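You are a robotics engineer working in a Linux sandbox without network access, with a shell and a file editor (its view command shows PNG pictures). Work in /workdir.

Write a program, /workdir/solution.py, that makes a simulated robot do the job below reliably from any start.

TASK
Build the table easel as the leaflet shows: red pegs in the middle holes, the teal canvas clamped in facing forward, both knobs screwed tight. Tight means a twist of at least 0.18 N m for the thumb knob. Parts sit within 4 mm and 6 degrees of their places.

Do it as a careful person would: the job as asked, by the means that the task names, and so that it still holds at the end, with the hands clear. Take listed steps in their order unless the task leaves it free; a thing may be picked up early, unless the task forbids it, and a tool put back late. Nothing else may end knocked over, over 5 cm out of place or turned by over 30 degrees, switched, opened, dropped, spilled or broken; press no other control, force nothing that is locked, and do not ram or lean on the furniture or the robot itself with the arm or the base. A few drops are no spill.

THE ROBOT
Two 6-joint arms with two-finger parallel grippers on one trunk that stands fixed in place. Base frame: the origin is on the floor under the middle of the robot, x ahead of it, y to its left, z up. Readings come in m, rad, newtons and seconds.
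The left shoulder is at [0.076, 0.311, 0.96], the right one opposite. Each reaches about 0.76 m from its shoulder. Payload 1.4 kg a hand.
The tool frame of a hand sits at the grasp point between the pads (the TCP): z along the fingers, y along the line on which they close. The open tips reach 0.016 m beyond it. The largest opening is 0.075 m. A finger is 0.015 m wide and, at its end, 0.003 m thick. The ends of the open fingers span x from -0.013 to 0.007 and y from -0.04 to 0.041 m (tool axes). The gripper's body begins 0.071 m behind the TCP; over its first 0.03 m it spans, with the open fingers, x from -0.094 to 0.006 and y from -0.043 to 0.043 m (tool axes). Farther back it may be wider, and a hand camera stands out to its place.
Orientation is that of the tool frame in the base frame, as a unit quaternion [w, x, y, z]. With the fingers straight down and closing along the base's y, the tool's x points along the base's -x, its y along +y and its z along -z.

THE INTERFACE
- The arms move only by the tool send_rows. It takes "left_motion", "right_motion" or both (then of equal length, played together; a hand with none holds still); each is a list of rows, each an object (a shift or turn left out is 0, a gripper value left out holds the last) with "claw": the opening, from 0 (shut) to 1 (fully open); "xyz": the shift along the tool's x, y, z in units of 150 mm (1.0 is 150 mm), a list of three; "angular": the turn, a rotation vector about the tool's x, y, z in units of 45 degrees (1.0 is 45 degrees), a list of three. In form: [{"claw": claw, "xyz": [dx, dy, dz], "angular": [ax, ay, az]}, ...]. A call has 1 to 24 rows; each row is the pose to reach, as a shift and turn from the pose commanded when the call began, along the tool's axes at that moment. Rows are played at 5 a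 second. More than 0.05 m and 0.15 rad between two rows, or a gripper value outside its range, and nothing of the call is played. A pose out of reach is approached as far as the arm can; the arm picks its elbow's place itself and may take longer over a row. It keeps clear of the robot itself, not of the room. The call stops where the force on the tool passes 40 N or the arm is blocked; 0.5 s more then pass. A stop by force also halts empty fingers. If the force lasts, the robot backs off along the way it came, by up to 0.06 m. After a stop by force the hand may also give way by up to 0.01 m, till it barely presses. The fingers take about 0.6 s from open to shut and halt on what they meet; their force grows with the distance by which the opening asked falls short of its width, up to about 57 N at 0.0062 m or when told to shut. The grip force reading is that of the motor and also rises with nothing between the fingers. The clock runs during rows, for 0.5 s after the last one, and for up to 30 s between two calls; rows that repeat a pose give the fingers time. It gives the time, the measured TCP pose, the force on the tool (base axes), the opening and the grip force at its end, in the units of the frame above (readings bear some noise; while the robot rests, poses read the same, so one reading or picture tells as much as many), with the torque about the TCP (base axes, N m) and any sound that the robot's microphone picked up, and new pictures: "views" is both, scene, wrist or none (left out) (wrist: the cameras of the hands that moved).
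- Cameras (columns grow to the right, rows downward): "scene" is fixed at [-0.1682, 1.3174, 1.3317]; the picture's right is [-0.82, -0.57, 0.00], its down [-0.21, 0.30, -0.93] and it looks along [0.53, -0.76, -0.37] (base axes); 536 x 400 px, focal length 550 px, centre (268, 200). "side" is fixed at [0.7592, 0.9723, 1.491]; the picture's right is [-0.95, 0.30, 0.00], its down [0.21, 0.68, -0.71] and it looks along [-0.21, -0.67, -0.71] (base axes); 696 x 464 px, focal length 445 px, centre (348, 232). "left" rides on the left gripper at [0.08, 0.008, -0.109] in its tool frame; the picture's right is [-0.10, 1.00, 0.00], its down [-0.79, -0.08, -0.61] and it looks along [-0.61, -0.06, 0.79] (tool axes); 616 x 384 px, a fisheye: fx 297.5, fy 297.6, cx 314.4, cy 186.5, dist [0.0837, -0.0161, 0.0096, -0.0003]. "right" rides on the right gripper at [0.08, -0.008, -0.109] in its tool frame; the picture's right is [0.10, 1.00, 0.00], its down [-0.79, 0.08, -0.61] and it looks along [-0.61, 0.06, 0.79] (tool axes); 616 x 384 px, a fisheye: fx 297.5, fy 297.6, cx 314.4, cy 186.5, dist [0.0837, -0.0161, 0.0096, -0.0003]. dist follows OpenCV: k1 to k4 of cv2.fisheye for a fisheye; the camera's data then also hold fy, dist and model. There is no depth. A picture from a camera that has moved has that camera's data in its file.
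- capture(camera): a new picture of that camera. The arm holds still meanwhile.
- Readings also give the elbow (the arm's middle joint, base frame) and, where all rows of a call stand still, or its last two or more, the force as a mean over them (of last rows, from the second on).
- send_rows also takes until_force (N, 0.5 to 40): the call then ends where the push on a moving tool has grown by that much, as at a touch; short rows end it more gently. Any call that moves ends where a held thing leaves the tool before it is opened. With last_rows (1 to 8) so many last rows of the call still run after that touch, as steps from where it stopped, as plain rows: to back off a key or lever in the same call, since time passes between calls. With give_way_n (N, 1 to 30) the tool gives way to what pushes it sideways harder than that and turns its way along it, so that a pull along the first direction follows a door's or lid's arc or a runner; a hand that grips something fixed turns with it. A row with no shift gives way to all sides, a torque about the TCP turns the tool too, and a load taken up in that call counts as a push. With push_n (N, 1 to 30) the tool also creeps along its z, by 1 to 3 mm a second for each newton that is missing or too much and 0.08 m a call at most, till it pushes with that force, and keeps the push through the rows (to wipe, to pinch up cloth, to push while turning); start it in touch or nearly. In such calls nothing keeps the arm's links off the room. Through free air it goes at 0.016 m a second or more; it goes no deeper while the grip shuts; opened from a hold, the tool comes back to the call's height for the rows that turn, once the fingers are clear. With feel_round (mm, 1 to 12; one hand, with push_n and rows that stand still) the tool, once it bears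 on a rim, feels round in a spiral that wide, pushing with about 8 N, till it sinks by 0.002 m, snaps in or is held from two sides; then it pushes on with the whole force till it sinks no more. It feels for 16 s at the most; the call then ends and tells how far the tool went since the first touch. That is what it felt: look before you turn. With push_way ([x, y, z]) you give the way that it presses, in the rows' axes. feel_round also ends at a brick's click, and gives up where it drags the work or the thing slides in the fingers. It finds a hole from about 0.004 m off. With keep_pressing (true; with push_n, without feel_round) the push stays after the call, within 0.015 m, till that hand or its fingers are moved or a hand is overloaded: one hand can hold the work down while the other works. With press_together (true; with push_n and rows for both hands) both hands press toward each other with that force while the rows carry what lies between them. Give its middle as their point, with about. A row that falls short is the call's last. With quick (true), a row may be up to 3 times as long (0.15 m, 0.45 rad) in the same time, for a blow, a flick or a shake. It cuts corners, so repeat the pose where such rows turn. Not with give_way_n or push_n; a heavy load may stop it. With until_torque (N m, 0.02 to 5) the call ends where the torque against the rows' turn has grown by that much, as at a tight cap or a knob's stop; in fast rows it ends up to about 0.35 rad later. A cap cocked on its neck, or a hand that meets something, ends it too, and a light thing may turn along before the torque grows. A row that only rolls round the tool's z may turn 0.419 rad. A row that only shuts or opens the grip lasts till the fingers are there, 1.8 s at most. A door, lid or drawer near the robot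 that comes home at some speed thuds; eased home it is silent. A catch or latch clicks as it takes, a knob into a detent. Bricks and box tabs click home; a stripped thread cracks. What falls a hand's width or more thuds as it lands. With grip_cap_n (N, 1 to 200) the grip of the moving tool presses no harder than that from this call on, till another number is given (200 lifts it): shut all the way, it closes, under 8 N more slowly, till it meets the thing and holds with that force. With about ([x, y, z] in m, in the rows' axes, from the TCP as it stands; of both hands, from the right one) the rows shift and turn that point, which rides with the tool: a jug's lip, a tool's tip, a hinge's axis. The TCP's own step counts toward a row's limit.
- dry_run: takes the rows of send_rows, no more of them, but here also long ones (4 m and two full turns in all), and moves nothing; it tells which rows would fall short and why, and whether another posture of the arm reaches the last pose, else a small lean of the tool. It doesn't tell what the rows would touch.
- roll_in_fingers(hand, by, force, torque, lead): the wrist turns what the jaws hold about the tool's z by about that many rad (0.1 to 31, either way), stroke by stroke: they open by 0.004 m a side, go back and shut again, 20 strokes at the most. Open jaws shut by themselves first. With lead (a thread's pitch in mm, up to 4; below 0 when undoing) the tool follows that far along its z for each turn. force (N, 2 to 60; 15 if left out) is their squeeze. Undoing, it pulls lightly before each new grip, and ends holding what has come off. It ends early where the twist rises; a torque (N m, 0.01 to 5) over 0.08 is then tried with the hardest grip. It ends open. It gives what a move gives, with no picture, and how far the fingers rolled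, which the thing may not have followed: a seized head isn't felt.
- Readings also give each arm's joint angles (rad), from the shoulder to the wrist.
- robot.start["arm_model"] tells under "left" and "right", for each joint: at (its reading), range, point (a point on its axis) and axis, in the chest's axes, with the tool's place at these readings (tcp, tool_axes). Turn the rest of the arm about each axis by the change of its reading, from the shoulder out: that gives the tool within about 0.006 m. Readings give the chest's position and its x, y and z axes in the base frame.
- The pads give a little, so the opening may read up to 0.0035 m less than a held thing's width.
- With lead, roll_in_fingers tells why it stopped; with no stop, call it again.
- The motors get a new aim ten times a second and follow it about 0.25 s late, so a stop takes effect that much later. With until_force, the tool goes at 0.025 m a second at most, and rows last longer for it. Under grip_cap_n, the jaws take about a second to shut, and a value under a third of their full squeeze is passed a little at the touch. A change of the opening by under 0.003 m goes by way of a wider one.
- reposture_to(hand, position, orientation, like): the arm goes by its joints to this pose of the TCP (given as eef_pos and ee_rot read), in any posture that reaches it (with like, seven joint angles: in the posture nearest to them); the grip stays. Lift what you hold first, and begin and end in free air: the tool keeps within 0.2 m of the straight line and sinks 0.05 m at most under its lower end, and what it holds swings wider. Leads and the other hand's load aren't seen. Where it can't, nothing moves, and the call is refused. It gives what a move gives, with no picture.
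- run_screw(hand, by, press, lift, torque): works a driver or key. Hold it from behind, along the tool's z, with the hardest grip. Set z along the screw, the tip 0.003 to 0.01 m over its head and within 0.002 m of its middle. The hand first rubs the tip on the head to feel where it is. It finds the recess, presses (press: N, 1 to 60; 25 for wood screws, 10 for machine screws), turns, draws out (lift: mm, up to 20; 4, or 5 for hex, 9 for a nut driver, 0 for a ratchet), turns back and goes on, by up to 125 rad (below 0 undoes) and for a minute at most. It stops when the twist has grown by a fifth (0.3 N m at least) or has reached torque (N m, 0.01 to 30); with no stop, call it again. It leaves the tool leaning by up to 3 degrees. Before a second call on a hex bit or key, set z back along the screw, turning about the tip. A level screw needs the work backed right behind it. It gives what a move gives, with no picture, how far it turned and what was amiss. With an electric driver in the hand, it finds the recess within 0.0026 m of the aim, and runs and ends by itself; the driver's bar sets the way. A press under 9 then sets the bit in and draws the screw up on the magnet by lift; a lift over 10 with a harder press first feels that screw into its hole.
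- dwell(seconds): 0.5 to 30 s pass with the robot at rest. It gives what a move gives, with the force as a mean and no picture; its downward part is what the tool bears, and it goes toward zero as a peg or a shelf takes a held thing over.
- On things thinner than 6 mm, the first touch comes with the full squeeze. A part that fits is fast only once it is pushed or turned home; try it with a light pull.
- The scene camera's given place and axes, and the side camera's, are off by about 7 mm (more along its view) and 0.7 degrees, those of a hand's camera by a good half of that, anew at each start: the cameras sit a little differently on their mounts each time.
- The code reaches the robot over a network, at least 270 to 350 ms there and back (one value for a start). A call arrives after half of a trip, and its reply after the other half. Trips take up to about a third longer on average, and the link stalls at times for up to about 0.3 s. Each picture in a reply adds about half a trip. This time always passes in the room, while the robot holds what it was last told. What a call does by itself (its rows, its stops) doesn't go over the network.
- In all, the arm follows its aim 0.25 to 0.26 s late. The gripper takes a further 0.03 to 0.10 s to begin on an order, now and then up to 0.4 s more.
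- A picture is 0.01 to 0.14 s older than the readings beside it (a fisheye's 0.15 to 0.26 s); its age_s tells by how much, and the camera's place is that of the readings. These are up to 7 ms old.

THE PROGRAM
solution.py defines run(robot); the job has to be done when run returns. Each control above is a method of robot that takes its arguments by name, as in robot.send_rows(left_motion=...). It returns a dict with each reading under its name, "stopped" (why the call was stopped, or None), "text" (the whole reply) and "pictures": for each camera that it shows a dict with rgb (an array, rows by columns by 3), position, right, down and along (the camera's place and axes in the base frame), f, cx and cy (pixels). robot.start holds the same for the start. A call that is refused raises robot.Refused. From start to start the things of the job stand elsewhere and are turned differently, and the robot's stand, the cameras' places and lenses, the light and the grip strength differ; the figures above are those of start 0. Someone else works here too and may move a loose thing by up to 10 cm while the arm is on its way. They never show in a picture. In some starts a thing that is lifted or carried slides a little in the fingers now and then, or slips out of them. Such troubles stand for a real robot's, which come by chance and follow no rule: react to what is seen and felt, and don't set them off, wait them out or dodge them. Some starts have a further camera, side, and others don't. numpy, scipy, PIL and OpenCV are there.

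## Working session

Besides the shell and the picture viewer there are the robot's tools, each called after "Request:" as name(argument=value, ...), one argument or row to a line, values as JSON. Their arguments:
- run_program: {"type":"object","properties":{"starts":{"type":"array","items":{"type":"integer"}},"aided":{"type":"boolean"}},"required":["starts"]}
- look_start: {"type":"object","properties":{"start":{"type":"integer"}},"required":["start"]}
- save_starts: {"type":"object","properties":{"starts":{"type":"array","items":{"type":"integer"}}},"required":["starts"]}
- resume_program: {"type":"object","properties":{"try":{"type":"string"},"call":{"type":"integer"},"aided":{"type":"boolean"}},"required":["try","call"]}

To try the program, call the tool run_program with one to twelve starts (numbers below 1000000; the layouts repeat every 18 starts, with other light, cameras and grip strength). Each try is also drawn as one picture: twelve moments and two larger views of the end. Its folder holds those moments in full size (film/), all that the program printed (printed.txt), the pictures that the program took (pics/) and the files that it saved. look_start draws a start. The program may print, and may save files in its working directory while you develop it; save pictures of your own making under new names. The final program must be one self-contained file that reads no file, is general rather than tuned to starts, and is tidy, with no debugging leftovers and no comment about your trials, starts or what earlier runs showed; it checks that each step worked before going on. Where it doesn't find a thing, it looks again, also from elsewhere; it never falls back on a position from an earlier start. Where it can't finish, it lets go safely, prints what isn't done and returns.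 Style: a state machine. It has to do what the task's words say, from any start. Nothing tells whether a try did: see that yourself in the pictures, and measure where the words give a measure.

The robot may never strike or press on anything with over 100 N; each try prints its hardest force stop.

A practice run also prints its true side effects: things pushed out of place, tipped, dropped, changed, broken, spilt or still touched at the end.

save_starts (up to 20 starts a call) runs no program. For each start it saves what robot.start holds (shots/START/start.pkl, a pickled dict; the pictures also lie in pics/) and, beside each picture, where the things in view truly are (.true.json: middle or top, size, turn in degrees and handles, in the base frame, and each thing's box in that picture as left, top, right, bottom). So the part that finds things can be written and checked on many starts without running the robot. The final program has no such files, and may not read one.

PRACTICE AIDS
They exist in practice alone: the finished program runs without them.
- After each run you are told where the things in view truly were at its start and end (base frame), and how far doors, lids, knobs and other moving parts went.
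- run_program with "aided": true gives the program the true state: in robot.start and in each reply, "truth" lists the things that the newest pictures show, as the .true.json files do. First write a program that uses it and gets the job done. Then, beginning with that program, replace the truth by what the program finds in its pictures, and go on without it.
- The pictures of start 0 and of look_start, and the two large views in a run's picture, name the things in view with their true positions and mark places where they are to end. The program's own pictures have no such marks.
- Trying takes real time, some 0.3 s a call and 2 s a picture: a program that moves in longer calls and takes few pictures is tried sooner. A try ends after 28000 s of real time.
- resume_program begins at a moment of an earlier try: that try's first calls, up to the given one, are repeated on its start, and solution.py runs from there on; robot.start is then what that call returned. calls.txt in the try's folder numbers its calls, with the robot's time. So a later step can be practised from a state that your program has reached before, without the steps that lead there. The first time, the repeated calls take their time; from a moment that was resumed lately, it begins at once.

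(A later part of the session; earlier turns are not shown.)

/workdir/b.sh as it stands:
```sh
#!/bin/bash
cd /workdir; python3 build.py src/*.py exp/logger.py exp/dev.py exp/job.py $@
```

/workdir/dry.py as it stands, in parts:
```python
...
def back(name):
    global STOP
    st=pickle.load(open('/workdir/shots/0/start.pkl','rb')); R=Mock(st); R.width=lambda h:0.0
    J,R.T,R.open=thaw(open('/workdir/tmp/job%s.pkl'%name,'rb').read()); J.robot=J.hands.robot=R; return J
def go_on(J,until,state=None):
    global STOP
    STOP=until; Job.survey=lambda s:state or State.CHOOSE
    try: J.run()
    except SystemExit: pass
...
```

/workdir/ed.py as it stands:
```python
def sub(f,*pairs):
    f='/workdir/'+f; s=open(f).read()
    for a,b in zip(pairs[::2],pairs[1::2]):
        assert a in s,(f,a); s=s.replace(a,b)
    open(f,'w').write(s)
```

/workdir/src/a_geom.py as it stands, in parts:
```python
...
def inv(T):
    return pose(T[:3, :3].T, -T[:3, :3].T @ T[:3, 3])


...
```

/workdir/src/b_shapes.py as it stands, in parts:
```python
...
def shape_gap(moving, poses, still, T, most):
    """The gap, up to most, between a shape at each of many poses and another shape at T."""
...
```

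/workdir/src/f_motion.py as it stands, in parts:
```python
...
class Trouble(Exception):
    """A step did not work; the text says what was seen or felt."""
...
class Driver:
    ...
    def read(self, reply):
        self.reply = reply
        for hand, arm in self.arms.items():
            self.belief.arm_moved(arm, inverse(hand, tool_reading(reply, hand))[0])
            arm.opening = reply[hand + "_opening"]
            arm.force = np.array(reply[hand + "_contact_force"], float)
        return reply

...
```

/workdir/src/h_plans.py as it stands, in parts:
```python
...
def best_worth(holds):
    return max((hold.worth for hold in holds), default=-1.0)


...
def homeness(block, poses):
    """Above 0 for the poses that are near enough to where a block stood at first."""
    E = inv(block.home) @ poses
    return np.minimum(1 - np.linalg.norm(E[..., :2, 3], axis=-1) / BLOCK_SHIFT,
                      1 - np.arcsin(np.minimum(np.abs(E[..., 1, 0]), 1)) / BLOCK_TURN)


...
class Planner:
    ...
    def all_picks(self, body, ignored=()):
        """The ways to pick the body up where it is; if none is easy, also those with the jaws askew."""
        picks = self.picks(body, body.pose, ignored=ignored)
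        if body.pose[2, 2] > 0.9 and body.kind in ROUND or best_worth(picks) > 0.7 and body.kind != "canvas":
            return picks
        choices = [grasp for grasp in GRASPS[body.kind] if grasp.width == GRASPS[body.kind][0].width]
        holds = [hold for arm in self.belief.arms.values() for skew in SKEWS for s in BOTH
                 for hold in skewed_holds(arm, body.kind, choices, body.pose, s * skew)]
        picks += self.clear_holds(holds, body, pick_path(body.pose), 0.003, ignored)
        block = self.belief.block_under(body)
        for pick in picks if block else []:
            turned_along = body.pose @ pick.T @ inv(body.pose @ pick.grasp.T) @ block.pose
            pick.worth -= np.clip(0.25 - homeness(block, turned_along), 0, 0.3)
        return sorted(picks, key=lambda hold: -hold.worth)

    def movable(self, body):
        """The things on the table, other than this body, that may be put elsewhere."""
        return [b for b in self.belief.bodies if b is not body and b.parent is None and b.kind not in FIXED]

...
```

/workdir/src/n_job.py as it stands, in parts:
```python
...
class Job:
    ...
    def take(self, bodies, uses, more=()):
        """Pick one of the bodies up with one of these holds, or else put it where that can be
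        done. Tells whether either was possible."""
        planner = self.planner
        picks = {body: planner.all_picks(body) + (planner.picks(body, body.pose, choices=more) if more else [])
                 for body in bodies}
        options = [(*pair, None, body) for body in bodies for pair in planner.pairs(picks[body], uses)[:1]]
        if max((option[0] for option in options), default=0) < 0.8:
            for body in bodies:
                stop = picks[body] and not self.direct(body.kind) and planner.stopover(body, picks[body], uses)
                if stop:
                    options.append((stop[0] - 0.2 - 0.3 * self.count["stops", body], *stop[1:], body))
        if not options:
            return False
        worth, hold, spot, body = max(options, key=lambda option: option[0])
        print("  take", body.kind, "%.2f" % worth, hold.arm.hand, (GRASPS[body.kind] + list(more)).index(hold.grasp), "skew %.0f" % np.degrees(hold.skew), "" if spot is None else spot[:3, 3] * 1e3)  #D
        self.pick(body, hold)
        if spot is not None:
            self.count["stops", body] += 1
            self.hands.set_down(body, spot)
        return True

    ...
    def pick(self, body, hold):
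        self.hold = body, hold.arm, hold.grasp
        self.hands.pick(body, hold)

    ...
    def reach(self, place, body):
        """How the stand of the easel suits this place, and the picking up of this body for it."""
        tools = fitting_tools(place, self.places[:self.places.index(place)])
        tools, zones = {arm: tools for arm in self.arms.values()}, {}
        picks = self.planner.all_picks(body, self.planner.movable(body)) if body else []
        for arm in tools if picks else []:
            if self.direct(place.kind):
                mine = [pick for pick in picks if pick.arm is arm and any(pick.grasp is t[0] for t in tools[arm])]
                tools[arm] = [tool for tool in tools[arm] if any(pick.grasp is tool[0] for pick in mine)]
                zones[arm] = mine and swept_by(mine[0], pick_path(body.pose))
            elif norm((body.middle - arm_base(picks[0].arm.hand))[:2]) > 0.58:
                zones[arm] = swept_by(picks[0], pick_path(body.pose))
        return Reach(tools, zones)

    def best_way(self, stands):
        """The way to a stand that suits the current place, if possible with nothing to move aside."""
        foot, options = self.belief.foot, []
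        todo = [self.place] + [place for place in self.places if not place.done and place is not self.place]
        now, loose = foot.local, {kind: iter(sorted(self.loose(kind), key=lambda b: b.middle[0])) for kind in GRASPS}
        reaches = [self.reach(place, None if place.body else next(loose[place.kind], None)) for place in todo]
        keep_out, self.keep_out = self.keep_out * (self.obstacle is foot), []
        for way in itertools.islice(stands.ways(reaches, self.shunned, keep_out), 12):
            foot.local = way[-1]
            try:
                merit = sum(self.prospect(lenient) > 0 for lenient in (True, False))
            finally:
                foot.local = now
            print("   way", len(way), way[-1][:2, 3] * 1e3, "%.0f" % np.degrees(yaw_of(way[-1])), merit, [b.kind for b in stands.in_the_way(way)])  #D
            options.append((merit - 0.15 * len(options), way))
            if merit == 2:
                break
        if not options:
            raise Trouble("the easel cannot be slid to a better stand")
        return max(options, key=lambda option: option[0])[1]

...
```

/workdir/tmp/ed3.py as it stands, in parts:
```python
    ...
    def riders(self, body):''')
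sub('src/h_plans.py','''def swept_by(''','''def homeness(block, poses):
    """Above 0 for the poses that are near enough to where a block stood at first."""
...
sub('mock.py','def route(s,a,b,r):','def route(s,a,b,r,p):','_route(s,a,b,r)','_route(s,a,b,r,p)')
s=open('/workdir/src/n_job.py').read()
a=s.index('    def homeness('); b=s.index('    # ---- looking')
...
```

```bash
cd /workdir; cat src/l_screwing.py src/m_pushing.py; cat dry.py f.sh
```

```text
from k_fitting import *

# ---------------------------------------------------------------- screwing a knob on

ROLLS = rad(np.arange(0, 720, 6))
KNOB_WIDTH, KNOB_OPENING, PITCH = 0.0275, 0.042, 0.001
TWIST = 0.25
SHORTEST_STROKE = rad(45)


class Stroke:
    """A turn of the hand about a knob's axis, clockwise from the first angle to the last."""

    def __init__(self, arm, tool, first, last):
        self.arm, self.tool, self.first, self.last = arm, tool, first, last
        self.length = last - first
        self.worth = min(self.length, 3.2) * (1 - 2.5 * norm(apply(tool, WRIST_IN_TOOL)[:2]))

    def tool_at(self, angle):
        return turn(EZ, -angle) @ self.tool

    def angle_now(self, axis):
        middle = (self.first + self.last) / 2
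        return middle + wrap(-yaw_of(inv(axis) @ self.arm.tool() @ inv(self.tool)) - middle)

    def postures(self, axis, first, last):
        angles = np.linspace(first, last, 3 + int(abs(last - first) / 0.15))
        return self.arm.solve(np.array([axis @ self.tool_at(a) for a in angles]))[0]


def longest_stroke(room, axes, tool):
    """The longest turn that the arm can make with this tool pose on a knob at each of these poses."""
    spins, good = np.array([turn(EZ, -a) for a in ROLLS[:len(ROLLS) // 2]]), True
    for axis in axes:
        Q, spare = room.arm.solve(axis @ spins @ tool)
        good = good & (spare > 0.08)
        if good.any():
            good[good] = room.gaps(Q[good]) > 0.003
    runs, count = ndimage.label(np.tile(good, 2))
    run = ROLLS[runs == 1 + np.argmax(np.bincount(runs)[1:])] if count else np.zeros(1)
    return Stroke(room.arm, tool, run[0], run[-1])


class Screwing(Fitting):
    """Sets a knob on its stud and turns it, stroke by stroke, until it is tight."""

    stroke = None

    def stroke_with(self, arm, tool, depths):
        room = Room(arm, KNOB_OPENING, self.belief.placed([self.body]))
        return longest_stroke(room, [self.axis_at(depth) for depth in depths], tool)

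    def best_stroke(self):
        return max((self.stroke_with(arm, grasp.T, (0.036, 0.006, 0.0))
                    for arm in self.hands.arms.values() for grasp in GRASPS["knob"]),
                   key=lambda stroke: stroke.worth)

    def choose_spin(self):
        self.stroke = self.stroke_with(self.arm, inv(self.body.local), (self.place.entry + HOVER, 0.004))
        if self.stroke.length < rad(20):
            raise Trouble("the knob cannot be turned on its stud as it is held")
        self.spin = turn(EZ, -self.stroke.first)

    def clear_stroke(self):
        """Keep the watching arm out of the turning hand's way."""
        Q = self.stroke.postures(self.axis_at(self.depth()), self.stroke.first, self.stroke.last)
        if Room(self.arm, KNOB_OPENING, [], other=self.hands.other(self.arm)).gaps(Q).min() < 0.015:
            self.hands.park(self.hands.other(self.arm))
            self.watcher = None

    def install(self):
        """Set the held knob on its stud and give it a first turn, so that the thread takes."""
        self.approach()
        self.enter()
        self.advance(0.002, 0.6, 0.003, 2)
        self.clear_stroke()
        self.turn_knob(self.depth(), 0.12)
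        self.release()
        self.hands.withdraw(self.arm)

    def turn_knob(self, depth, speed):
        """One stroke with the knob in the jaws. Tells how far it went and whether the twist ended it."""
        stroke, axis = self.stroke, self.axis_at(depth - 0.0015)
        first, stopped = stroke.angle_now(axis), False
        try:
            self.hands.follow(self.arm, stroke.postures(axis, first, stroke.last), speed, until_torque=TWIST)
        except Stopped as stop:
            if "torque" not in str(stop):
                raise
            stopped = True
        return stroke.angle_now(axis) - first, stopped

    def tighten(self):
        """Turn the knob on its stud until it rests on the rail and twice resists the full twist."""
        hands, knob, way = self.hands, self.body, self.axes()[:, 2]
        self.stroke = stroke = self.best_stroke()
        if stroke.length < SHORTEST_STROKE:
            raise Unsuited("no hand has room to turn the knob")
        self.arm = arm = stroke.arm
        print("  stroke", arm.hand, np.degrees([stroke.first, stroke.last, np.arccos(-stroke.tool[2, 2])]))  #D
        self.clear_stroke()
        hands.go(arm, self.axis_at(self.depth() + 0.03) @ stroke.tool_at(stroke.first), opening=KNOB_OPENING)
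        self.see_knob()
        hands.hover(arm, self.axis_at(self.depth() + 0.012) @ stroke.tool_at(stroke.first))
        stops = 0
        for count in range(int(12 * 2 * np.pi / stroke.length)):
            if count % 3 == 0 or stops:
                self.see_knob()
            depth = self.depth()
            hands.close_on(knob, arm, inv(knob.pose) @ self.axis_at(depth) @ stroke.tool_at(stroke.first), KNOB_WIDTH)
            try:
                turned_by, stopped = self.turn_knob(depth, 0.14 if depth > 0.0015 else 0.09)
            finally:
                hands.relax(arm)
                hands.jaws_to(arm, KNOB_OPENING)
            knob.local = off(knob.local, -min(turned_by / (2 * np.pi) * PITCH, max(depth, 0)))
            self.belief.loosen(knob, (0, 0, 0.0003, 0, 0, 0), knob.pose)
            self.belief.loosen(self.foot, BUMPED * (2 if stopped else 0.5))
            print("  turned %.0f" % np.degrees(turned_by), stopped, "depth %.1f" % (depth * 1e3), tr(hands.robot.last, "knob"))  #D
            stops = stops + 1 if stopped else 0
            if stops > 1 and turned_by < rad(40) or stops > 3:
                break
            axis = self.axis_at(self.depth())
            hands.follow(arm, stroke.postures(axis, stroke.angle_now(axis), stroke.first), 0.2)
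        self.see_knob()
        hands.line(arm, moved(arm.tool(), 0.035 * way))
        if stops < 2:
            raise Trouble("the knob turns on and on without getting tight")
        if self.depth() > 0.002:
            raise Trouble(f"the knob sticks {self.depth() * 1000:.0f} mm above the rail")

    def see_knob(self):
        fit = self.hands.look(self.arm, self.body)
        if fit.lines > 10 and fit.quality < NO_FIT:
            self.hands.lose(self.body, "is not on its stud")
from l_screwing import *

# ---------------------------------------------------------------- pushing things along the table

STRIDE, STRIDES = 0.01, 10
STAND_OFF = 0.007
STICK_GRASPS = [g for z in (0.22, 0.19, 0.16)
                for g in grasps(vec(0, 0, z), EX, EY, (30, 15, 0, -15, -30), 0.005, 0.020)
                if g.T[2, 0] < 0]


def planar(points):
    """Points on the table as complex numbers."""
    return points[..., 0] + 1j * points[..., 1]


def spatial(z, height=0.0):
    return np.stack([np.real(z), np.imag(z), np.full(np.shape(z), height)], -1)


def ground_poses(z, u):
    """Poses on the table from places and headings."""
    poses = np.tile(np.eye(4), np.shape(z) + (1, 1))
    poses[..., :3, :3], poses[..., :3, 3] = axis_turns(2, np.angle(u)), spatial(z, TABLE_Z)
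    return poses


def ground_of(body):
    T = laid_flat(body, body.pose) @ inv(LYING[body.kind])
    return planar(T[:3, 3]), planar(T[:3, 0])


class Pushes:
    """The pushes that a lying thing can be given, and the places and headings that they take it
    to, stride by stride, all in its own frame. A push off its middle turns it."""

    def __init__(self, kind):
        shape = SHAPES[kind]
        points = planar(apply(LYING[kind], shape.probes))
        self.outline = planar(thinned(apply(LYING[kind], shape.probes)[:, :2]))
        centre = planar(apply(LYING[kind], vec(0, 0, 0.008) if kind == "peg" else shape.middle))
        count, rows = 24 if kind in ("knob", "cup") else 4, []
        for way in np.exp(2j * np.pi * np.arange(count) / count):
            extent = (points - centre) / way
            for share in (-0.8, -0.4, 0, 0.4, 0.8) if extent.imag.max() > 0.05 else (0,):
                rows.append((way * (extent.real.min() + 1j * share * extent.imag.max()), way))
        contact, self.ways = np.array(rows).T
        self.contacts, z, u, track = centre + contact, centre, 1, []
        for _ in range(STRIDES):
            arm = u * contact
            spin = STRIDE * (arm.conj() * self.ways).imag / (np.abs(arm) ** 2 + 0.8 * shape.radius ** 2)
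            z, u = z + STRIDE * self.ways - 1j * spin * arm, u * np.exp(1j * spin)
            track.append((z - u * centre, u))
        self.places, self.headings = np.transpose(track, (1, 2, 0))
        self.tips = self.contacts[:, None] + self.ways[:, None] * (STRIDE * np.arange(STRIDES + 1) - 0.016)
        self.sticking = np.abs(np.angle(self.headings)) < rad(32)
        self.openers = self.sticking.copy()

    def first_of(self, belief, body, worth_at, pusher, most):
        """The first of a few pushes that take the body to where it is worth something, as its
        number and its strides; None if there are no such pushes."""
        grid = clearance_map(belief.placed([body, *belief.riders(body), *belief.arms.values()]))

        def room(z):
            return clearance_at(grid, z.real, z.imag)

        z, u = (np.array([value]) for value in ground_of(body))
        needed = min(0.008, room(z + u * self.outline).min() - 0.002)
        cost, first, seen = np.zeros(1), None, []
        for _ in range(most):
            z, u = z[:, None, None], u[:, None, None]
            Z, U, tips = z + u * self.places, u * self.headings, z + u * self.tips
            gaps = room(Z[..., None] + U[..., None] * self.outline).min(-1)
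            free = (room(tips) > 0.017) & (np.abs(tips - planar(arm_base(pusher.arm.hand))) < pusher.reach)
            free = free[..., :1] & free[..., 1:] & (gaps > needed) & (belief.table.depth(spatial(Z, TABLE_Z)) < -0.06)
            n, m, k = np.nonzero(np.cumprod(free & (self.openers if first is None else self.sticking), -1))
            tolls = np.cumsum(STRIDE * (1 + 3 * np.clip(1 - gaps / 0.02, 0, 1)), -1)
            cost, first = cost[n] + 0.1 + tolls[n, m, k], np.c_[m, k] if first is None else first[n]
            z, u = Z[n, m, k], U[n, m, k]
            keys = np.round(z / 0.012) + 1000 * np.round(np.angle(u) / 0.2)
            order = np.argsort(cost)
            keep = order[np.unique(keys[order], return_index=True)[1]]
            keep = belief.random.permutation(keep[~np.isin(keys[keep], seen)])[:1200]
            z, u, cost, first, seen = z[keep], u[keep], cost[keep], first[keep], np.r_[seen, keys[keep]]
            if not len(z):
                return None
            worth = worth_at(ground_poses(z, u) @ LYING[body.kind])
            if worth.max() > 0:
                best = np.argmax(np.where(worth > 0, worth - 2 * cost, -np.inf))
                print("   plan", body.kind, _ + 1, first[best], "to %.0f %.0f %.0f" % (z[best].real * 1e3, z[best].imag * 1e3, np.degrees(np.angle(u[best]))), "worth %.2f" % worth[best])  #D
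                return first[best]
        return None


def pick_worth(kind, poses, obstacles, least_gap):
    """For each pose of a lying part, by how much a hand is at ease picking it up there."""
    opening = opening_for(GRASPS[kind][0].width, 0.01)
    tools, costs = map(np.array, zip(*[(tool, grasp.cost) for grasp in GRASPS[kind]
                                       for tool in level_tools(kind, grasp)]))
    usable = hand_gaps(poses[0] @ tools, opening, [], True) > 0.004
    tools, costs = poses[:, None] @ tools[usable], costs[usable]
    worth = ease(np.maximum(*(nominal_spare(hand, tools) for hand in HANDS))) - costs
    result = np.full(len(poses), -1.0)
    for best in np.argsort(-worth, axis=1).T[:12:2]:
        k = np.flatnonzero((worth[np.arange(len(poses)), best] > 0.6) & (result <= 0))
        gaps = np.min([shape_gap(shape, tools[k, best[k]], still, T, 0.02) for still, T in obstacles
                       for shape in (jaws(round(opening * 1000)), PALM, CAMERA)], axis=0)
        result[k] = np.where(gaps > least_gap, worth[k, best[k]] - 0.6 + 15 * (gaps - least_gap), -1)
    return result


class Pusher:
    """What an arm pushes with: an upright in this grasp, or else its shut fingers."""

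    def __init__(self, arm, grasp=None):
        self.arm, self.grasp = arm, grasp
        self.shape, self.local = (SHAPES["upright"], inv(grasp.T)) if grasp else (jaws(0), np.eye(4))
        self.reach = 0.82 if grasp else 0.705

    def stances(self, point, way):
        """Poses of the tool that have the tip at this point of the table, each with its cost."""
        out, found = unit((point - arm_base(self.arm.hand)) * vec(1, 1, 0)), []
        if self.grasp:
            for lean, quarter in itertools.product(rad((0, 10, 20, 30)), range(4)):
                up = EZ * np.cos(lean) - out * np.sin(lean)
                T = frame(point, up, np.cross(np.cross(EZ, way), up)) @ turn(EZ, quarter * np.pi / 2)
                found.append((T @ shift(0, 0, -0.005), 0.8 * abs(up @ way) + 0.3 * lean + 0.1 * (quarter % 2)))
        else:
            for tilt, roll in itertools.product(rad((15, 30, 42, 52)), rad((-45, 0, 45))):
                T = frame(point, out * np.sin(tilt) - EZ * np.cos(tilt), np.cross(EZ, out)) @ turn(EZ, roll)
                found.append((T @ shift(0, 0, 0.003 - TIP_REACH), 0.1 * abs(roll)))
        poses, costs = map(np.array, zip(*found))
        poses[:, 2, 3] += (0.0025 if self.grasp else 0.005) - lowest(self.shape, poses)
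        return poses @ inv(self.local), costs


class Push:
    """One push of a body. tool is the pose in which the pusher first touches it, or None if the
    arm cannot make the push."""

    def __init__(self, belief, body, pushes, number, stride, pusher):
        self.belief, self.body, self.pusher, self.arm = belief, body, pusher, pusher.arm
        z, u = ground_of(body)
        self.start, self.way = body.middle, spatial(u * pushes.ways[number])
        self.length, self.worth, self.tool = STRIDE * (stride + 1), -1.0, None
        self.motion = (ground_poses(z + u * pushes.places[number, stride], u * pushes.headings[number, stride])
                       @ inv(ground_poses(z, u)))
        self.moving = [body] + belief.riders(body)
        tools, costs = pusher.stances(spatial(z + u * pushes.contacts[number], TABLE_Z), self.way)
        reachable = self.arm.solve(tools)[1] > 0
        for tool, cost in zip(tools[reachable], costs[reachable]):
            worth, tool = self.judge(tool)
            if worth > 0 and (self.tool is None or worth - cost > self.worth):
                self.worth, self.tool = worth - cost, tool

    def path(self, tool):
        """The tool's poses: over the start, at the start, at the end and over the end."""
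        before, rise = -STAND_OFF * self.way, 0.035 * EZ
        return np.array([moved(tool, step) for step in (
            before + rise, before, self.length * self.way, self.length * self.way + before + rise)])

    def judge(self, tool):
        pusher, body = self.pusher, self.body
        tools = np.array([moved(tool, -back * self.way) for back in np.arange(0, 0.04, 0.001)])
        tool = tools[np.argmax(shape_gap(pusher.shape, tools @ pusher.local, body.shape, body.pose, 0.01) > 0)]
        Q, spare = self.arm.solve(self.path(tool))
        if spare.min() < 0.08:
            return -1.0, tool
        load = pusher.grasp and (pusher.shape, pusher.local)
        opening = pusher.grasp.width if pusher.grasp else 0.0
        rest = self.belief.placed(self.moving + list(self.belief.arms.values()))
        Q = np.vstack([Q, np.linspace(Q[1], Q[2], 5)[1:-1]])
        hand_gap = Room(self.arm, opening, rest).gaps(Q, True).min()
        if hand_gap < (0.012 if load else 0.006):
            return -1.0, tool
        gap = min(Room(self.arm, opening, rest, load).gaps(Q, True).min(),
                  Room(self.arm, opening, placed_as(self.moving), load).gaps(Q[:2], True).min() + 0.002)
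        return (float(ease(spare.min())) - 20 * (FAR - hand_gap) if gap > 0.005 else -1.0), tool

    def make(self, hands):
        """Come down behind the body, push it while the other hand watches, and see where it is."""
        arm, body, belief = self.arm, self.body, self.belief
        stick, watcher = belief.held(arm), arm
        hands.go(arm, self.path(self.tool)[0], speed=0.12, opening=None if stick else 0.0)
        if stick:
            hands.look(arm, stick)
            ends = [self.start, apply(self.motion, self.start)]
            if hands.watch(hands.other(arm), ends, [body, stick], self.path(self.tool)):
                watcher = hands.other(arm)
        for k in (0, 1, 1):
            fit = hands.look(watcher, body)
            if fit.lines > 10 and fit.quality < NO_FIT or norm(body.middle - self.start) > 0.015:
                hands.lose(body, "is not where it was")
            hands.hover(arm, self.path(self.corrected())[k])
        print("  push", body.kind, arm.hand, self.way * 10, "%.0f" % (self.length * 1e3), body.middle * 1e3, tr(hands.robot.last, body.kind))  #D
        path = self.path(self.corrected())
        poses = [self.motion @ b.pose for b in self.moving]
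        try:
            hands.glide(arm, path[2], 0.003)
        finally:
            for b, T in zip(self.moving, poses):
                belief.put(b, None, T, ON_TABLE + self.length * vec(0.1, 0.1, 0, 0, 0, 2))
        hands.glide(arm, moved(path[2], -STAND_OFF * self.way), 0.003)
        hands.line(arm, path[3])
        if hands.look(watcher, body).quality < FAIR_FIT:
            body.missed = LOST
        print("  pushed", body.middle * 1e3, "off", delta(poses[0], body.pose), tr(hands.robot.last, body.kind), stick and delta(self.pusher.local, stick.local))  #D

    def corrected(self):
        """The tool's first touch, with the body and the stick as they have now been seen."""
        stick, tool = self.belief.held(self.arm), moved(self.tool, self.body.middle - self.start)
        if stick:
            return moved(tool, (tool @ self.pusher.local)[:3, 3] - (tool @ stick.local)[:3, 3])
        return tool


def next_push(belief, body, pushers, worth_at, most=6):
    """The next of up to so many pushes that bring the body to where it is worth something, once
    for each of these pushers of one arm that can make it."""
    pushes = Pushes(body.kind)
    for _ in range(8):
        first = pushes.first_of(belief, body, worth_at, pushers[0], most)
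        if first is None:
            break
        stride = min(first[1], 2) if "block" in body.kind else first[1]
        options = [Push(belief, body, pushes, first[0], stride, pusher) for pusher in pushers]
        options = [push for push in options if push.tool is not None]
        if options:
            return options
        pushes.openers[first[0], first[1] // 2:] = False
    return []
# dry run of the whole job on true layouts, with a kinematic robot and perfect sight
exec(open('/workdir/sv.py').read().replace('exec(open("/workdir/dev.py").read())',open('/workdir/mock.py').read()))
exec(open('/workdir/exp/job.py').read())
import sys,types
Mock.mock=1
class OK: quality=1.0; lines=50
def look(self,arm,needed=None): self.views[arm]=types.SimpleNamespace(q=arm.q); return OK
Hands.look=look
_close=Hands.close_on
def close_on(self,body,arm,tool,width,skew=0.0):
    self.robot.width=lambda h:width-0.001; _close(self,body,arm,tool,width,skew); self.robot.width=lambda h:0.0
Hands.close_on=close_on
_tk=Screwing.turn_knob
def turn_knob(self,depth,speed):
    a,_=_tk(self,depth,speed); return (0.1,True) if depth<0.0002 and self.body.parent is self.foot else (a,False)
Screwing.turn_knob=turn_knob
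_adv=Screwing.advance
Screwing.advance=lambda self,goal,*a:_adv(self,max(goal,0.004),*a)
def dry(s,until=None):
    global STOP
    st=pickle.load(open('/workdir/shots/0/start.pkl','rb')); R=Mock(st); R.width=lambda h:0.0; J=Job(R); B=J.belief; layout(s,B)
    J.count['surveyed']=1
    Job.survey=lambda s:State.CHOOSE
    for a in J.arms.values(): J.hands.park(a)
    def STOP(j,st):
        if st in (State.FETCH,State.TIDY) and not j.count['saved',j.place,st]:
            j.count['saved',j.place,st]=1; r=j.robot; j.robot=j.hands.robot=None
            open('/workdir/tmp/job%d_%s%d.pkl'%(s,st.name[0],j.places.index(j.place)),'wb').write(freeze((j,r.T,r.open))); j.robot=j.hands.robot=r
        return until(j,st) if until else j.count['troubles',j.place]>4 or j.count['steps',j.place]>45
    try: J.run()
    except SystemExit: pass
    return J
def back(name):
    global STOP
    st=pickle.load(open('/workdir/shots/0/start.pkl','rb')); R=Mock(st); R.width=lambda h:0.0
    J,R.T,R.open=thaw(open('/workdir/tmp/job%s.pkl'%name,'rb').read()); J.robot=J.hands.robot=R; return J
def go_on(J,until,state=None):
    global STOP
    STOP=until; Job.survey=lambda s:state or State.CHOOSE
    try: J.run()
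    except SystemExit: pass
np.set_printoptions(precision=1,suppress=True,linewidth=200,formatter={'float':lambda x:'%6.1f'%x})
def hs(H,n=6): return [(h.arm.hand[0],next((i for G in GRASPS.values() for i,g in enumerate(G) if g is h.grasp),-1),round(float(h.worth),2),round(float(h.gap)*1e3,1),round(np.degrees(h.skew))) for h in H[:n]]
if __name__=='__main__':
    np.set_printoptions(precision=1,suppress=True,linewidth=200,formatter={'float':lambda x:'%6.1f'%x})
    for s in map(int,sys.argv[1:]):
        _p=print; f=open('/workdir/tmp/dry%d.txt'%s,'w'); import builtins
        print=lambda *a,**k: builtins.print(*a,file=f,flush=True)
        t=_time.process_time(); J=dry(s); print=_p
        L=open('/workdir/tmp/dry%d.txt'%s).read().splitlines()
        cnt=lambda w:sum(l.startswith(w) for l in L)
        print(s,'cpu %.0f robot %.0f'%(_time.process_time()-t,J.robot.t),'push',cnt('  push '),'slide',cnt('  slide'),'clear',cnt('  clear'),'take',cnt('  take'),'troubles',cnt('Trouble'),L[-1],flush=True)
#!/bin/bash
grep -v "^ adv\|^seen\|^lined\|^ in\|  slid \|opening\|grip miss\|in hand\|turned\|^released\|entered\|== CHOOSE\|misplacement\|== CHECK\|  look \|cand \|teal\|^ ring" $@
```

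```bash
cd /workdir; cat exp/job.py exp/dev.py exp/stop1.py; cat sv.py | head -60
```

```text
def _note(self,state):
    print('==',state.name,self.place.kind,self.places.index(self.place),'call',self.robot.calls,'t %.0f'%self.hands.reply['time_s'],'cpu %.0f'%_time.process_time())
    if state in (State.FETCH,State.ARRANGE,State.SWEEP,State.SEARCH,State.RECOVER,State.CHECK,State.TIGHTEN,State.TIDY,State.CLEAR,State.PUT_DOWN) and not type(self.robot).__name__=='Mock':
        self.robot.note('job',(self.robot.calls,state.name,freeze(self)))
    if STOP(self,state): raise SystemExit
def _explain(self,e):
    import builtins
    builtins.print('T%d %s %s: %s'%(self.robot.calls,self.place.kind,type(e).__name__,e)) if not type(self.robot).__name__=='Mock' else 0
    if not isinstance(e,Trouble): print(traceback.format_exc())
    else: print('   at',' < '.join('%s:%d'%(f.name,f.lineno) for f in traceback.extract_tb(e.__traceback__)[:0:-1]))
Job.note=_note; Job.explain=_explain
STOP=lambda job,state: False
def main(R):
    J=Job(R)
    try: J.run()
    except SystemExit: pass
    say('end: t %.0f'%J.hands.reply['time_s'],'done',sum(p.done for p in J.places),'of',len(J.places),'cpu %.0f'%_time.process_time(),'rss %.0f'%(__import__('resource').getrusage(0).ru_maxrss/1e3))
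import pickle, time as _time, os, traceback
KIND={'easel foot':'foot','easel upright':'upright','stop peg':'peg','palette cup':'cup','easel ledge':'ledge','teal canvas':'canvas','canvas clamp':'clamp','head rail':'rail','thumb knob':'knob','peg block':'peg block','canvas block':'canvas block','easel leaflet':'leaflet'}
def true_pose(x):
    c=x['centre'];y=rad(x['yaw']);k=KIND[x['name']]
    if k=='upright': return flat(c[0],c[1],0.747,y)@turn(EX,-np.pi/2)@shift(0,0,-0.1335)@turn(EZ,np.pi)
    if k=='peg': return flat(*c,y)@turn(EX,rad(x['tilt']))@shift(0,0,0.002)
    return flat(c[0],c[1],x['foot_top_z'][0],y)
def down(h,p,tilt,roll=0.0,yaw=0.0):
    d=np.array(p)-arm_base(h); a=np.arctan2(d[1],d[0])+rad(yaw)
    return pose(rotation(EZ*a)@rotation(-EY*rad(tilt))@TOOL_DOWN@rotation(EZ*rad(roll)),p)
def run(robot):
    R=Logged(robot)
    np.set_printoptions(precision=1,suppress=True,linewidth=200,formatter={'float':lambda x:'%6.1f'%x})
    try: main(R)
    except Exception as e: print(traceback.format_exc()); say("FAILED",repr(e))
    finally: R.dump()
#STATE
import io
class _P(pickle.Pickler):
    def persistent_id(self,o):
        if isinstance(o,Shape): return ('shape',[k for k,v in SHAPES.items() if v is o][0])
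        if isinstance(o,View): return ('none',0)
        if type(o).__name__=='Logged': return ('robot',0)
        if isinstance(o,type) and o.__name__ in globals() and globals()[o.__name__] is o: return ('class',o.__name__)
class _U(pickle.Unpickler):
    robot=None
    def persistent_load(self,p): return {'shape':lambda:SHAPES[p[1]],'robot':lambda:self.robot,'class':lambda:globals()[p[1]],'none':lambda:None}[p[0]]()
def freeze(o): f=io.BytesIO(); _P(f).dump(o); return f.getvalue()
def thaw(b,R=None): u=_U(io.BytesIO(b)); u.robot=R; return u.load()
def save_state(R,D,name):
    open('ck_%s.pkl'%name,'wb').write(freeze((R.calls,D))); print('CK',name,'call',R.calls)
def load_state(R,path):
    R.calls,D=thaw(open('/workdir/runs/'+path+'.pkl','rb').read(),R); return D
def show(F): return ' '.join('%s %.2f/%d'%(b.kind[:3],f.quality,f.lines) for b,f in F.items() if f.lines>4)
def delta(A,B_):
    E=inv(A)@B_; return np.r_[E[:3,3]*1e3,np.degrees(rotvec(E))]
def tr(r,name): return [(x['centre'],x['yaw'],x['tilt']) for x in r.get('truth',[]) if KIND[x['name']]==name]
_out=None
def print(*a,**k):
    global _out
    import builtins
    if not os.getcwd().startswith("/workdir/runs") and "start" not in os.getcwd(): return builtins.print(*a,**k)
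    _out=_out or open("log.txt","w"); builtins.print(*a,file=_out,flush=True)
def say(*a):
    import builtins; builtins.print(*a); print(*a)
def _seen(self,arm,view,fits):
    self.last_arm=arm
    print('  look',arm.hand[0],self.robot.calls,show(fits)); self.robot.note('state',(self.robot.calls,freeze(self.belief)))
Hands.seen=_seen
STOP=lambda job,state: any(p.done for p in job.places) or job.hands.reply['time_s']>900
exec(open("/workdir/dev.py").read())
def survey_data(run):
    L=load(run); st=L[0][2]; B=start_belief(st); th={(x['name'],tuple(x['centre'])):x for x in st.get('truth',[])}
    V=[view_of(B,h,st['pictures'][h]) for h in HANDS]
    for name,kw,r in L[1:]:
        if name=='capture':
            h=kw['camera']; V.append(view_of(B,h,r['pictures'][h])); th.update({(x['name'],tuple(x['centre'])):x for x in r.get('truth',[])})
            if len(V)==14: break
        elif name=='send_rows':
            for h in HANDS: B.arms[h].q=inverse(h,meas(r,h))[0]
    return B,V,list(th.values()),st
RUNS=['018_start%d'%s for s in (19,20,21,22,23,25,26,28,30,31,32,33)]
def compare(B,th):
    F=[true_pose(x) for x in th if KIND[x['name']]=='foot'][0]; A=F@inv(B.all('foot')[0].pose); out=[]
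    for x in th:
        k=KIND[x['name']]; T=true_pose(x); m=apply(T,SHAPES[k].middle)
        if not B.all(k): out.append('%s MISSING'%k); continue
        b=min(B.all(k),key=lambda b:norm(apply(A,b.middle)-m)); E=inv(T)@A@b.pose
        ang=np.degrees(np.arccos(np.clip(E[2,2],-1,1)) if k in ROUND else min(norm(rotvec(E@s)) for s in SPINS[k]))
        d=norm(apply(A,b.middle)-m)*1e3
        out.append('%s %.0f/%.0f%s'%(k[:3],d,ang,' <<<<' if d>10 or ang>10 else ''))
    return ' '.join(out)
import pickle
def layout(s,B):
    th,tb=pickle.load(open('/workdir/tmp/layouts.pkl','rb'))[s]
    for x in th: B.add(KIND[x['name']],true_pose(x),ON_TABLE)
    if tb is None:
        tb=pickle.load(open('/workdir/tmp/layouts.pkl','rb'))[1][1]; led=B.all('ledge')[0].middle
        dx=min(apply(b.pose,b.shape.corners)[:,0].min() for b in B.bodies)-0.05-0.295; dx=np.clip(dx,-0.1,0.04); dy=B.all('foot')[0].pose[1,3]-0.16
        tb=tb+vec(dx,dy,0); B.add('leaflet',flat(0.77+dx,0.45+dy,TABLE_Z,-np.pi/2),ON_TABLE)
    B.table=Solid(tb); return B
def blank():
    return start_belief(pickle.load(open('/workdir/shots/0/start.pkl','rb')))
def plan_view(B,marks=(),px=500):
    im=np.full((int(0.85*px),int(1.5*px),3),255,np.uint8); f=lambda P:np.round(np.c_[(0.95-P[:,1])*px,(0.98-P[:,0])*px]).astype(np.int32)
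    cv2.fillConvexPoly(im,cv2.convexHull(f(B.table.corners)),(200,230,200))
    col={'peg':(0,0,255),'knob':(0,0,0),'cup':(150,150,150),'canvas':(150,150,0),'clamp':(60,60,140),'leaflet':(220,220,220),'peg block':(40,80,120),'canvas block':(40,80,120)}
    for b in sorted(B.bodies,key=lambda b:b.middle[2]):
        for s in b.shape.solids: cv2.fillConvexPoly(im,cv2.convexHull(f(apply(b.pose,s.corners))),col.get(b.kind,(80,170,230)))
    for h in HANDS: cv2.circle(im,tuple(f(arm_base(h)[None])[0].tolist()),int(0.69*px),(255,0,0),1)
    for b,t in marks: p=tuple(f(b.middle[None])[0].tolist()); cv2.circle(im,p,16,(255,0,255),2); cv2.putText(im,t,(p[0]+16,p[1]),0,0.5,(255,0,255))
    return im
```

```bash
cd /workdir; ./f.sh tmp/dry3.txt | grep -n "canvas" | head -5; ./f.sh tmp/dry3.txt | tail -60 | cut -c1-160
```

```text
39:== SWEEP canvas 5 call 113 t 327 cpu 205
41:== FETCH canvas 5 call 113 t 327 cpu 206
42:  fetch canvas 0.76 False
43:== ARRANGE canvas 5 call 113 t 327 cpu 206
56:== FETCH canvas 5 call 113 t 327 cpu 235
   way 9 [ 454.6  320.7] 51 0 []
   way 9 [ 484.6  350.7] 51 0 []
   way 7 [ 469.6  395.7] -9 0 []
   way 9 [ 454.6  380.7] 51 0 []
   way 3 [ 439.6  305.7] -9 0 []
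   way 6 [ 454.6  320.7] 21 0 []
   way 7 [ 484.6  380.7] 31 0 []
== FETCH canvas 5 call 113 t 327 cpu 361
  fetch canvas 0.76 True
== ARRANGE canvas 5 call 113 t 327 cpu 362
   way 1 [ 454.6  305.7] -29 0 []
   way 7 [ 454.6  275.7] 31 0 []
   way 4 [ 454.6  350.7] -19 0 []
   way 3 [ 469.6  275.7] -9 0 []
   way 5 [ 454.6  260.7] 11 0 []
   way 9 [ 454.6  320.7] 51 0 []
   way 9 [ 484.6  350.7] 51 0 []
   way 7 [ 469.6  395.7] -9 0 []
   way 9 [ 454.6  380.7] 51 0 []
   way 3 [ 439.6  305.7] -9 0 []
   way 6 [ 454.6  320.7] 21 0 []
   way 7 [ 484.6  380.7] 31 0 []
== FETCH canvas 5 call 113 t 327 cpu 398
  fetch canvas 0.76 True
== ARRANGE canvas 5 call 113 t 327 cpu 400
   way 1 [ 454.6  305.7] -29 0 []
   way 7 [ 454.6  275.7] 31 0 []
   way 4 [ 454.6  350.7] -19 0 []
   way 3 [ 469.6  275.7] -9 0 []
   way 5 [ 454.6  260.7] 11 0 []
   way 9 [ 454.6  320.7] 51 0 []
   way 9 [ 484.6  350.7] 51 0 []
   way 7 [ 469.6  395.7] -9 0 []
   way 9 [ 454.6  380.7] 51 0 []
   way 3 [ 439.6  305.7] -9 0 []
   way 6 [ 454.6  320.7] 21 0 []
   way 7 [ 484.6  380.7] 31 0 []
== FETCH canvas 5 call 113 t 327 cpu 435
  fetch canvas 0.76 True
== ARRANGE canvas 5 call 113 t 327 cpu 437
   way 1 [ 454.6  305.7] -29 0 []
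   way 7 [ 454.6  275.7] 31 0 []
   way 4 [ 454.6  350.7] -19 0 []
   way 3 [ 469.6  275.7] -9 0 []
   way 5 [ 454.6  260.7] 11 0 []
   way 9 [ 454.6  320.7] 51 0 []
   way 9 [ 484.6  350.7] 51 0 []
   way 7 [ 469.6  395.7] -9 0 []
   way 9 [ 454.6  380.7] 51 0 []
   way 3 [ 439.6  305.7] -9 0 []
   way 6 [ 454.6  320.7] 21 0 []
   way 7 [ 484.6  380.7] 31 0 []
== FETCH canvas 5 call 113 t 327 cpu 470
  fetch canvas 0.76 True
== ARRANGE canvas 5 call 113 t 327 cpu 472
   way 1 [ 454.6  305.7] -29 0 []
   way 7 [ 454.6  275.7] 31 0 []
   way 4 [ 454.6  350.7] -19 0 []
   way 3 [ 469.6  275.7] -9 0 []
   way 5 [ 454.6  260.7] 11 0 []
```

```bash
cd /workdir; cp -r src old/src9; export OMP_NUM_THREADS=1 OPENBLAS_NUM_THREADS=1 PYTHONPATH=.
python3 - <<'E'
from ed import sub
sub('src/h_plans.py','''            turned_along = body.pose @ pick.T @ inv(body.pose @ pick.grasp.T) @ block.pose
            pick.worth -= np.clip(0.25 - homeness(block, turned_along), 0, 0.3)
        return sorted(picks, key=lambda hold: -hold.worth)
''','''            pick.worth -= self.harm(block, body.pose @ pick.T @ inv(body.pose @ pick.grasp.T) @ block.pose)
        return sorted(picks, key=lambda hold: -hold.worth)

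    def harm(self, block, T):
        """How bad it is if a block is turned to this pose, away from its place or toward loose parts."""
        gaps = [shape_gap(block.shape, np.array([block.pose, T]), b.shape, b.pose, 0.05) for b in self.movable(block)]
        crowding = max(before - after for before, after in gaps)
        return np.clip(0.25 - homeness(block, T), 0, 0.3) + 0.3 * (homeness(block, T) < 0) + np.clip(40 * crowding, 0, 0.4)
''')
sub('src/n_job.py','''        picks = self.planner.all_picks(body, self.planner.movable(body)) if body else []
''','''        picks = self.planner.all_picks(body, self.planner.movable(body)) if body else []
        picks = [pick for pick in picks if pick.worth > min(0.35, best_worth(picks) - 0.1)]
''','''        if not options:
            raise Trouble("the easel cannot be slid to a better stand")
        return max(options, key=lambda option: option[0])[1]
''','''        if not options:
            self.count["dead ends", self.place.kind] += 1
            raise Trouble("the easel cannot be slid to a better stand")
        return max(options, key=lambda option: option[0])[1]
''','''            options.append((merit - 0.15 * len(options), way))
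            if merit == 2:
''','''            if merit or len(way) > 1:
                options.append((merit - 0.15 * len(options), way))
            if merit == 2:
''')
E
./b.sh
cat > tmp/t1.py <<'E'
exec(open('dry.py').read().split("if __name__")[0])
J=back(sys.argv[1]); t0=_time.process_time()
go_on(J,lambda j,s:j.count['troubles',j.place]>3 or _time.process_time()-t0>250)
E
(python3 tmp/t1.py 3_F5 > tmp/o1.txt 2>&1 &  python3 tmp/t1.py 10_F5 > tmp/o2.txt 2>&1; wait); ./f.sh tmp/o1.txt | cut -c1-150 | head -50;  ./f.sh tmp/o2.txt | cut -c1-150 | head -50
```

```text
built 3513 lines
Traceback (most recent call last):
  File "/workdir/tmp/t1.py", line 1, in <module>
    exec(open('dry.py').read().split("if __name__")[0])
    ~~~~^^^^^^^^^^^^^^^^^^^^^^^^^^^^^^^^^^^^^^^^^^^^^^^
  File "<string>", line 2, in <module>
  File "<string>", line 2, in <module>
  File "<string>", line 3, in <module>
  File "/workdir/lg.py", line 1, in <module>
    import pickle, cv2, numpy as np, glob, sys
ModuleNotFoundError: No module named 'cv2'
Traceback (most recent call last):
  File "/workdir/tmp/t1.py", line 1, in <module>
    exec(open('dry.py').read().split("if __name__")[0])
    ~~~~^^^^^^^^^^^^^^^^^^^^^^^^^^^^^^^^^^^^^^^^^^^^^^^
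  File "<string>", line 2, in <module>
  File "<string>", line 2, in <module>
  File "<string>", line 3, in <module>
  File "/workdir/lg.py", line 1, in <module>
    import pickle, cv2, numpy as np, glob, sys
ModuleNotFoundError: No module named 'cv2'
```

```bash
cd /workdir; echo $PYTHONPATH; export OMP_NUM_THREADS=1 OPENBLAS_NUM_THREADS=1
(python3 tmp/t1.py 3_F5 > tmp/o1.txt 2>&1 &  python3 tmp/t1.py 10_F5 > tmp/o2.txt 2>&1; wait); ./f.sh tmp/o1.txt | cut -c1-150 | head -50;  ./f.sh tmp/o2.txt | cut -c1-150 | head -50
```

```text
== SURVEY canvas 5 call 0 t 327 cpu 1
== FETCH canvas 5 call 0 t 327 cpu 1
  fetch canvas 0.76 False
== ARRANGE canvas 5 call 0 t 327 cpu 2
   way 15 [ 469.6  260.7] -169 2 []
  slide left 30 15 of 15
  easel at [  -2.1   -0.5    0.0    0.0    0.0    0.4]
== FETCH canvas 5 call 25 t 59 cpu 20
  fetch canvas 0.78 True
  take canvas 1.10 right 14 skew -8 
== FIT canvas 5 call 32 t 81 cpu 21
   route 3 5.8 s [  29.4    1.0]
== SWEEP clamp 6 call 42 t 108 cpu 28
  far []
== FETCH clamp 6 call 42 t 108 cpu 28
  fetch clamp 0.94 False
  take clamp 1.04 left 63 skew 0 [ 424.0  476.8  740.0]
   route 3 1.3 s [  30.0   30.0]
== FETCH clamp 6 call 57 t 154 cpu 32
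  fetch clamp 0.94 False
  take clamp 1.24 left 40 skew 0 
== FIT clamp 6 call 63 t 171 cpu 33
== SWEEP rail 7 call 81 t 221 cpu 34
  far []
== FETCH rail 7 call 81 t 221 cpu 34
  fetch rail 0.98 False
  take rail 1.23 left 31 skew 0 
== FIT rail 7 call 88 t 244 cpu 35
== SWEEP knob 8 call 99 t 275 cpu 37
  far []
== FETCH knob 8 call 99 t 275 cpu 37
  fetch knob 0.98 False
  take knob 1.38 left 9 skew 0 
== FIT knob 8 call 106 t 296 cpu 39
== TIGHTEN knob 8 call 120 t 337 cpu 41
  stroke left [ 144.0  252.0   52.0]
== SWEEP knob 9 call 134 t 377 cpu 41
  far []
== FETCH knob 9 call 134 t 377 cpu 41
  fetch knob 0.98 False
  take knob 1.38 left 9 skew 0 
== FIT knob 9 call 139 t 391 cpu 43
== TIGHTEN knob 9 call 152 t 434 cpu 46
  stroke left [ 150.0  264.0   45.0]
== SWEEP cup 10 call 168 t 476 cpu 47
  far []
== FETCH cup 10 call 168 t 476 cpu 47
  fetch cup 0.74 False
  take cup 1.08 right 9 skew 0 
== FIT cup 11 call 174 t 496 cpu 48
== SURVEY canvas 5 call 0 t 417 cpu 1
== FETCH canvas 5 call 0 t 417 cpu 1
  fetch canvas 0.80 False
== ARRANGE canvas 5 call 0 t 417 cpu 3
   way 4 [ 454.6  305.1] 80 2 []
  slide left 69 4 of 4
   route 4 1.7 s [  30.0   -0.6]
  easel at [   0.2   -0.7    0.0    0.0    0.0    0.3]
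== FETCH canvas 5 call 14 t 34 cpu 24
  fetch canvas 0.81 True
  take canvas 0.40 left 29 skew 16 
== FIT canvas 5 call 19 t 50 cpu 26
   route None 1.9 s [  30.0   18.6]
   route None 3.3 s [  30.0   25.0]
   route None 2.7 s [  30.0   24.5]
== SWEEP clamp 6 call 28 t 75 cpu 35
  far []
== FETCH clamp 6 call 28 t 75 cpu 35
  fetch clamp 0.73 False
  take clamp 0.93 left 62 skew 0 
== FIT clamp 6 call 33 t 89 cpu 36
== SWEEP rail 7 call 52 t 141 cpu 38
  far []
== FETCH rail 7 call 52 t 141 cpu 40
  fetch rail 0.76 False
  take rail 0.66 right 38 skew 0 [ 502.5 -166.5  740.0]
== FETCH rail 7 call 65 t 178 cpu 43
  fetch rail 0.76 False
  take rail 0.97 left 33 skew 0 
== FIT rail 7 call 72 t 201 cpu 43
== SWEEP knob 8 call 84 t 236 cpu 45
  far [('knob', array([ 694.0,   31.0,  750.0]))]
== FETCH knob 8 call 84 t 236 cpu 45
  fetch knob 0.91 False
  take knob 1.29 left 9 skew 0 
== FIT knob 8 call 91 t 259 cpu 47
== TIGHTEN knob 8 call 103 t 295 cpu 49
  stroke left [   0.0  168.0   15.0]
== SWEEP knob 9 call 123 t 353 cpu 50
  far [('knob', array([ 694.0,   31.0,  750.0]))]
== FETCH knob 9 call 123 t 353 cpu 50
  fetch knob 0.94 False
Trouble while trying to pick up the next part: no hand can bring the knob to its place
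   at unblock:294 < fetch:273
== RECOVER knob 9 call 123 t 353 cpu 51
== FETCH knob 9 call 123 t 353 cpu 51
  fetch knob 0.94 False
== ARRANGE knob 9 call 123 t 353 cpu 52
   way 11 [ 440.4  155.1] 71 0 []
   way 3 [ 425.4  275.1] 101 0 []
```

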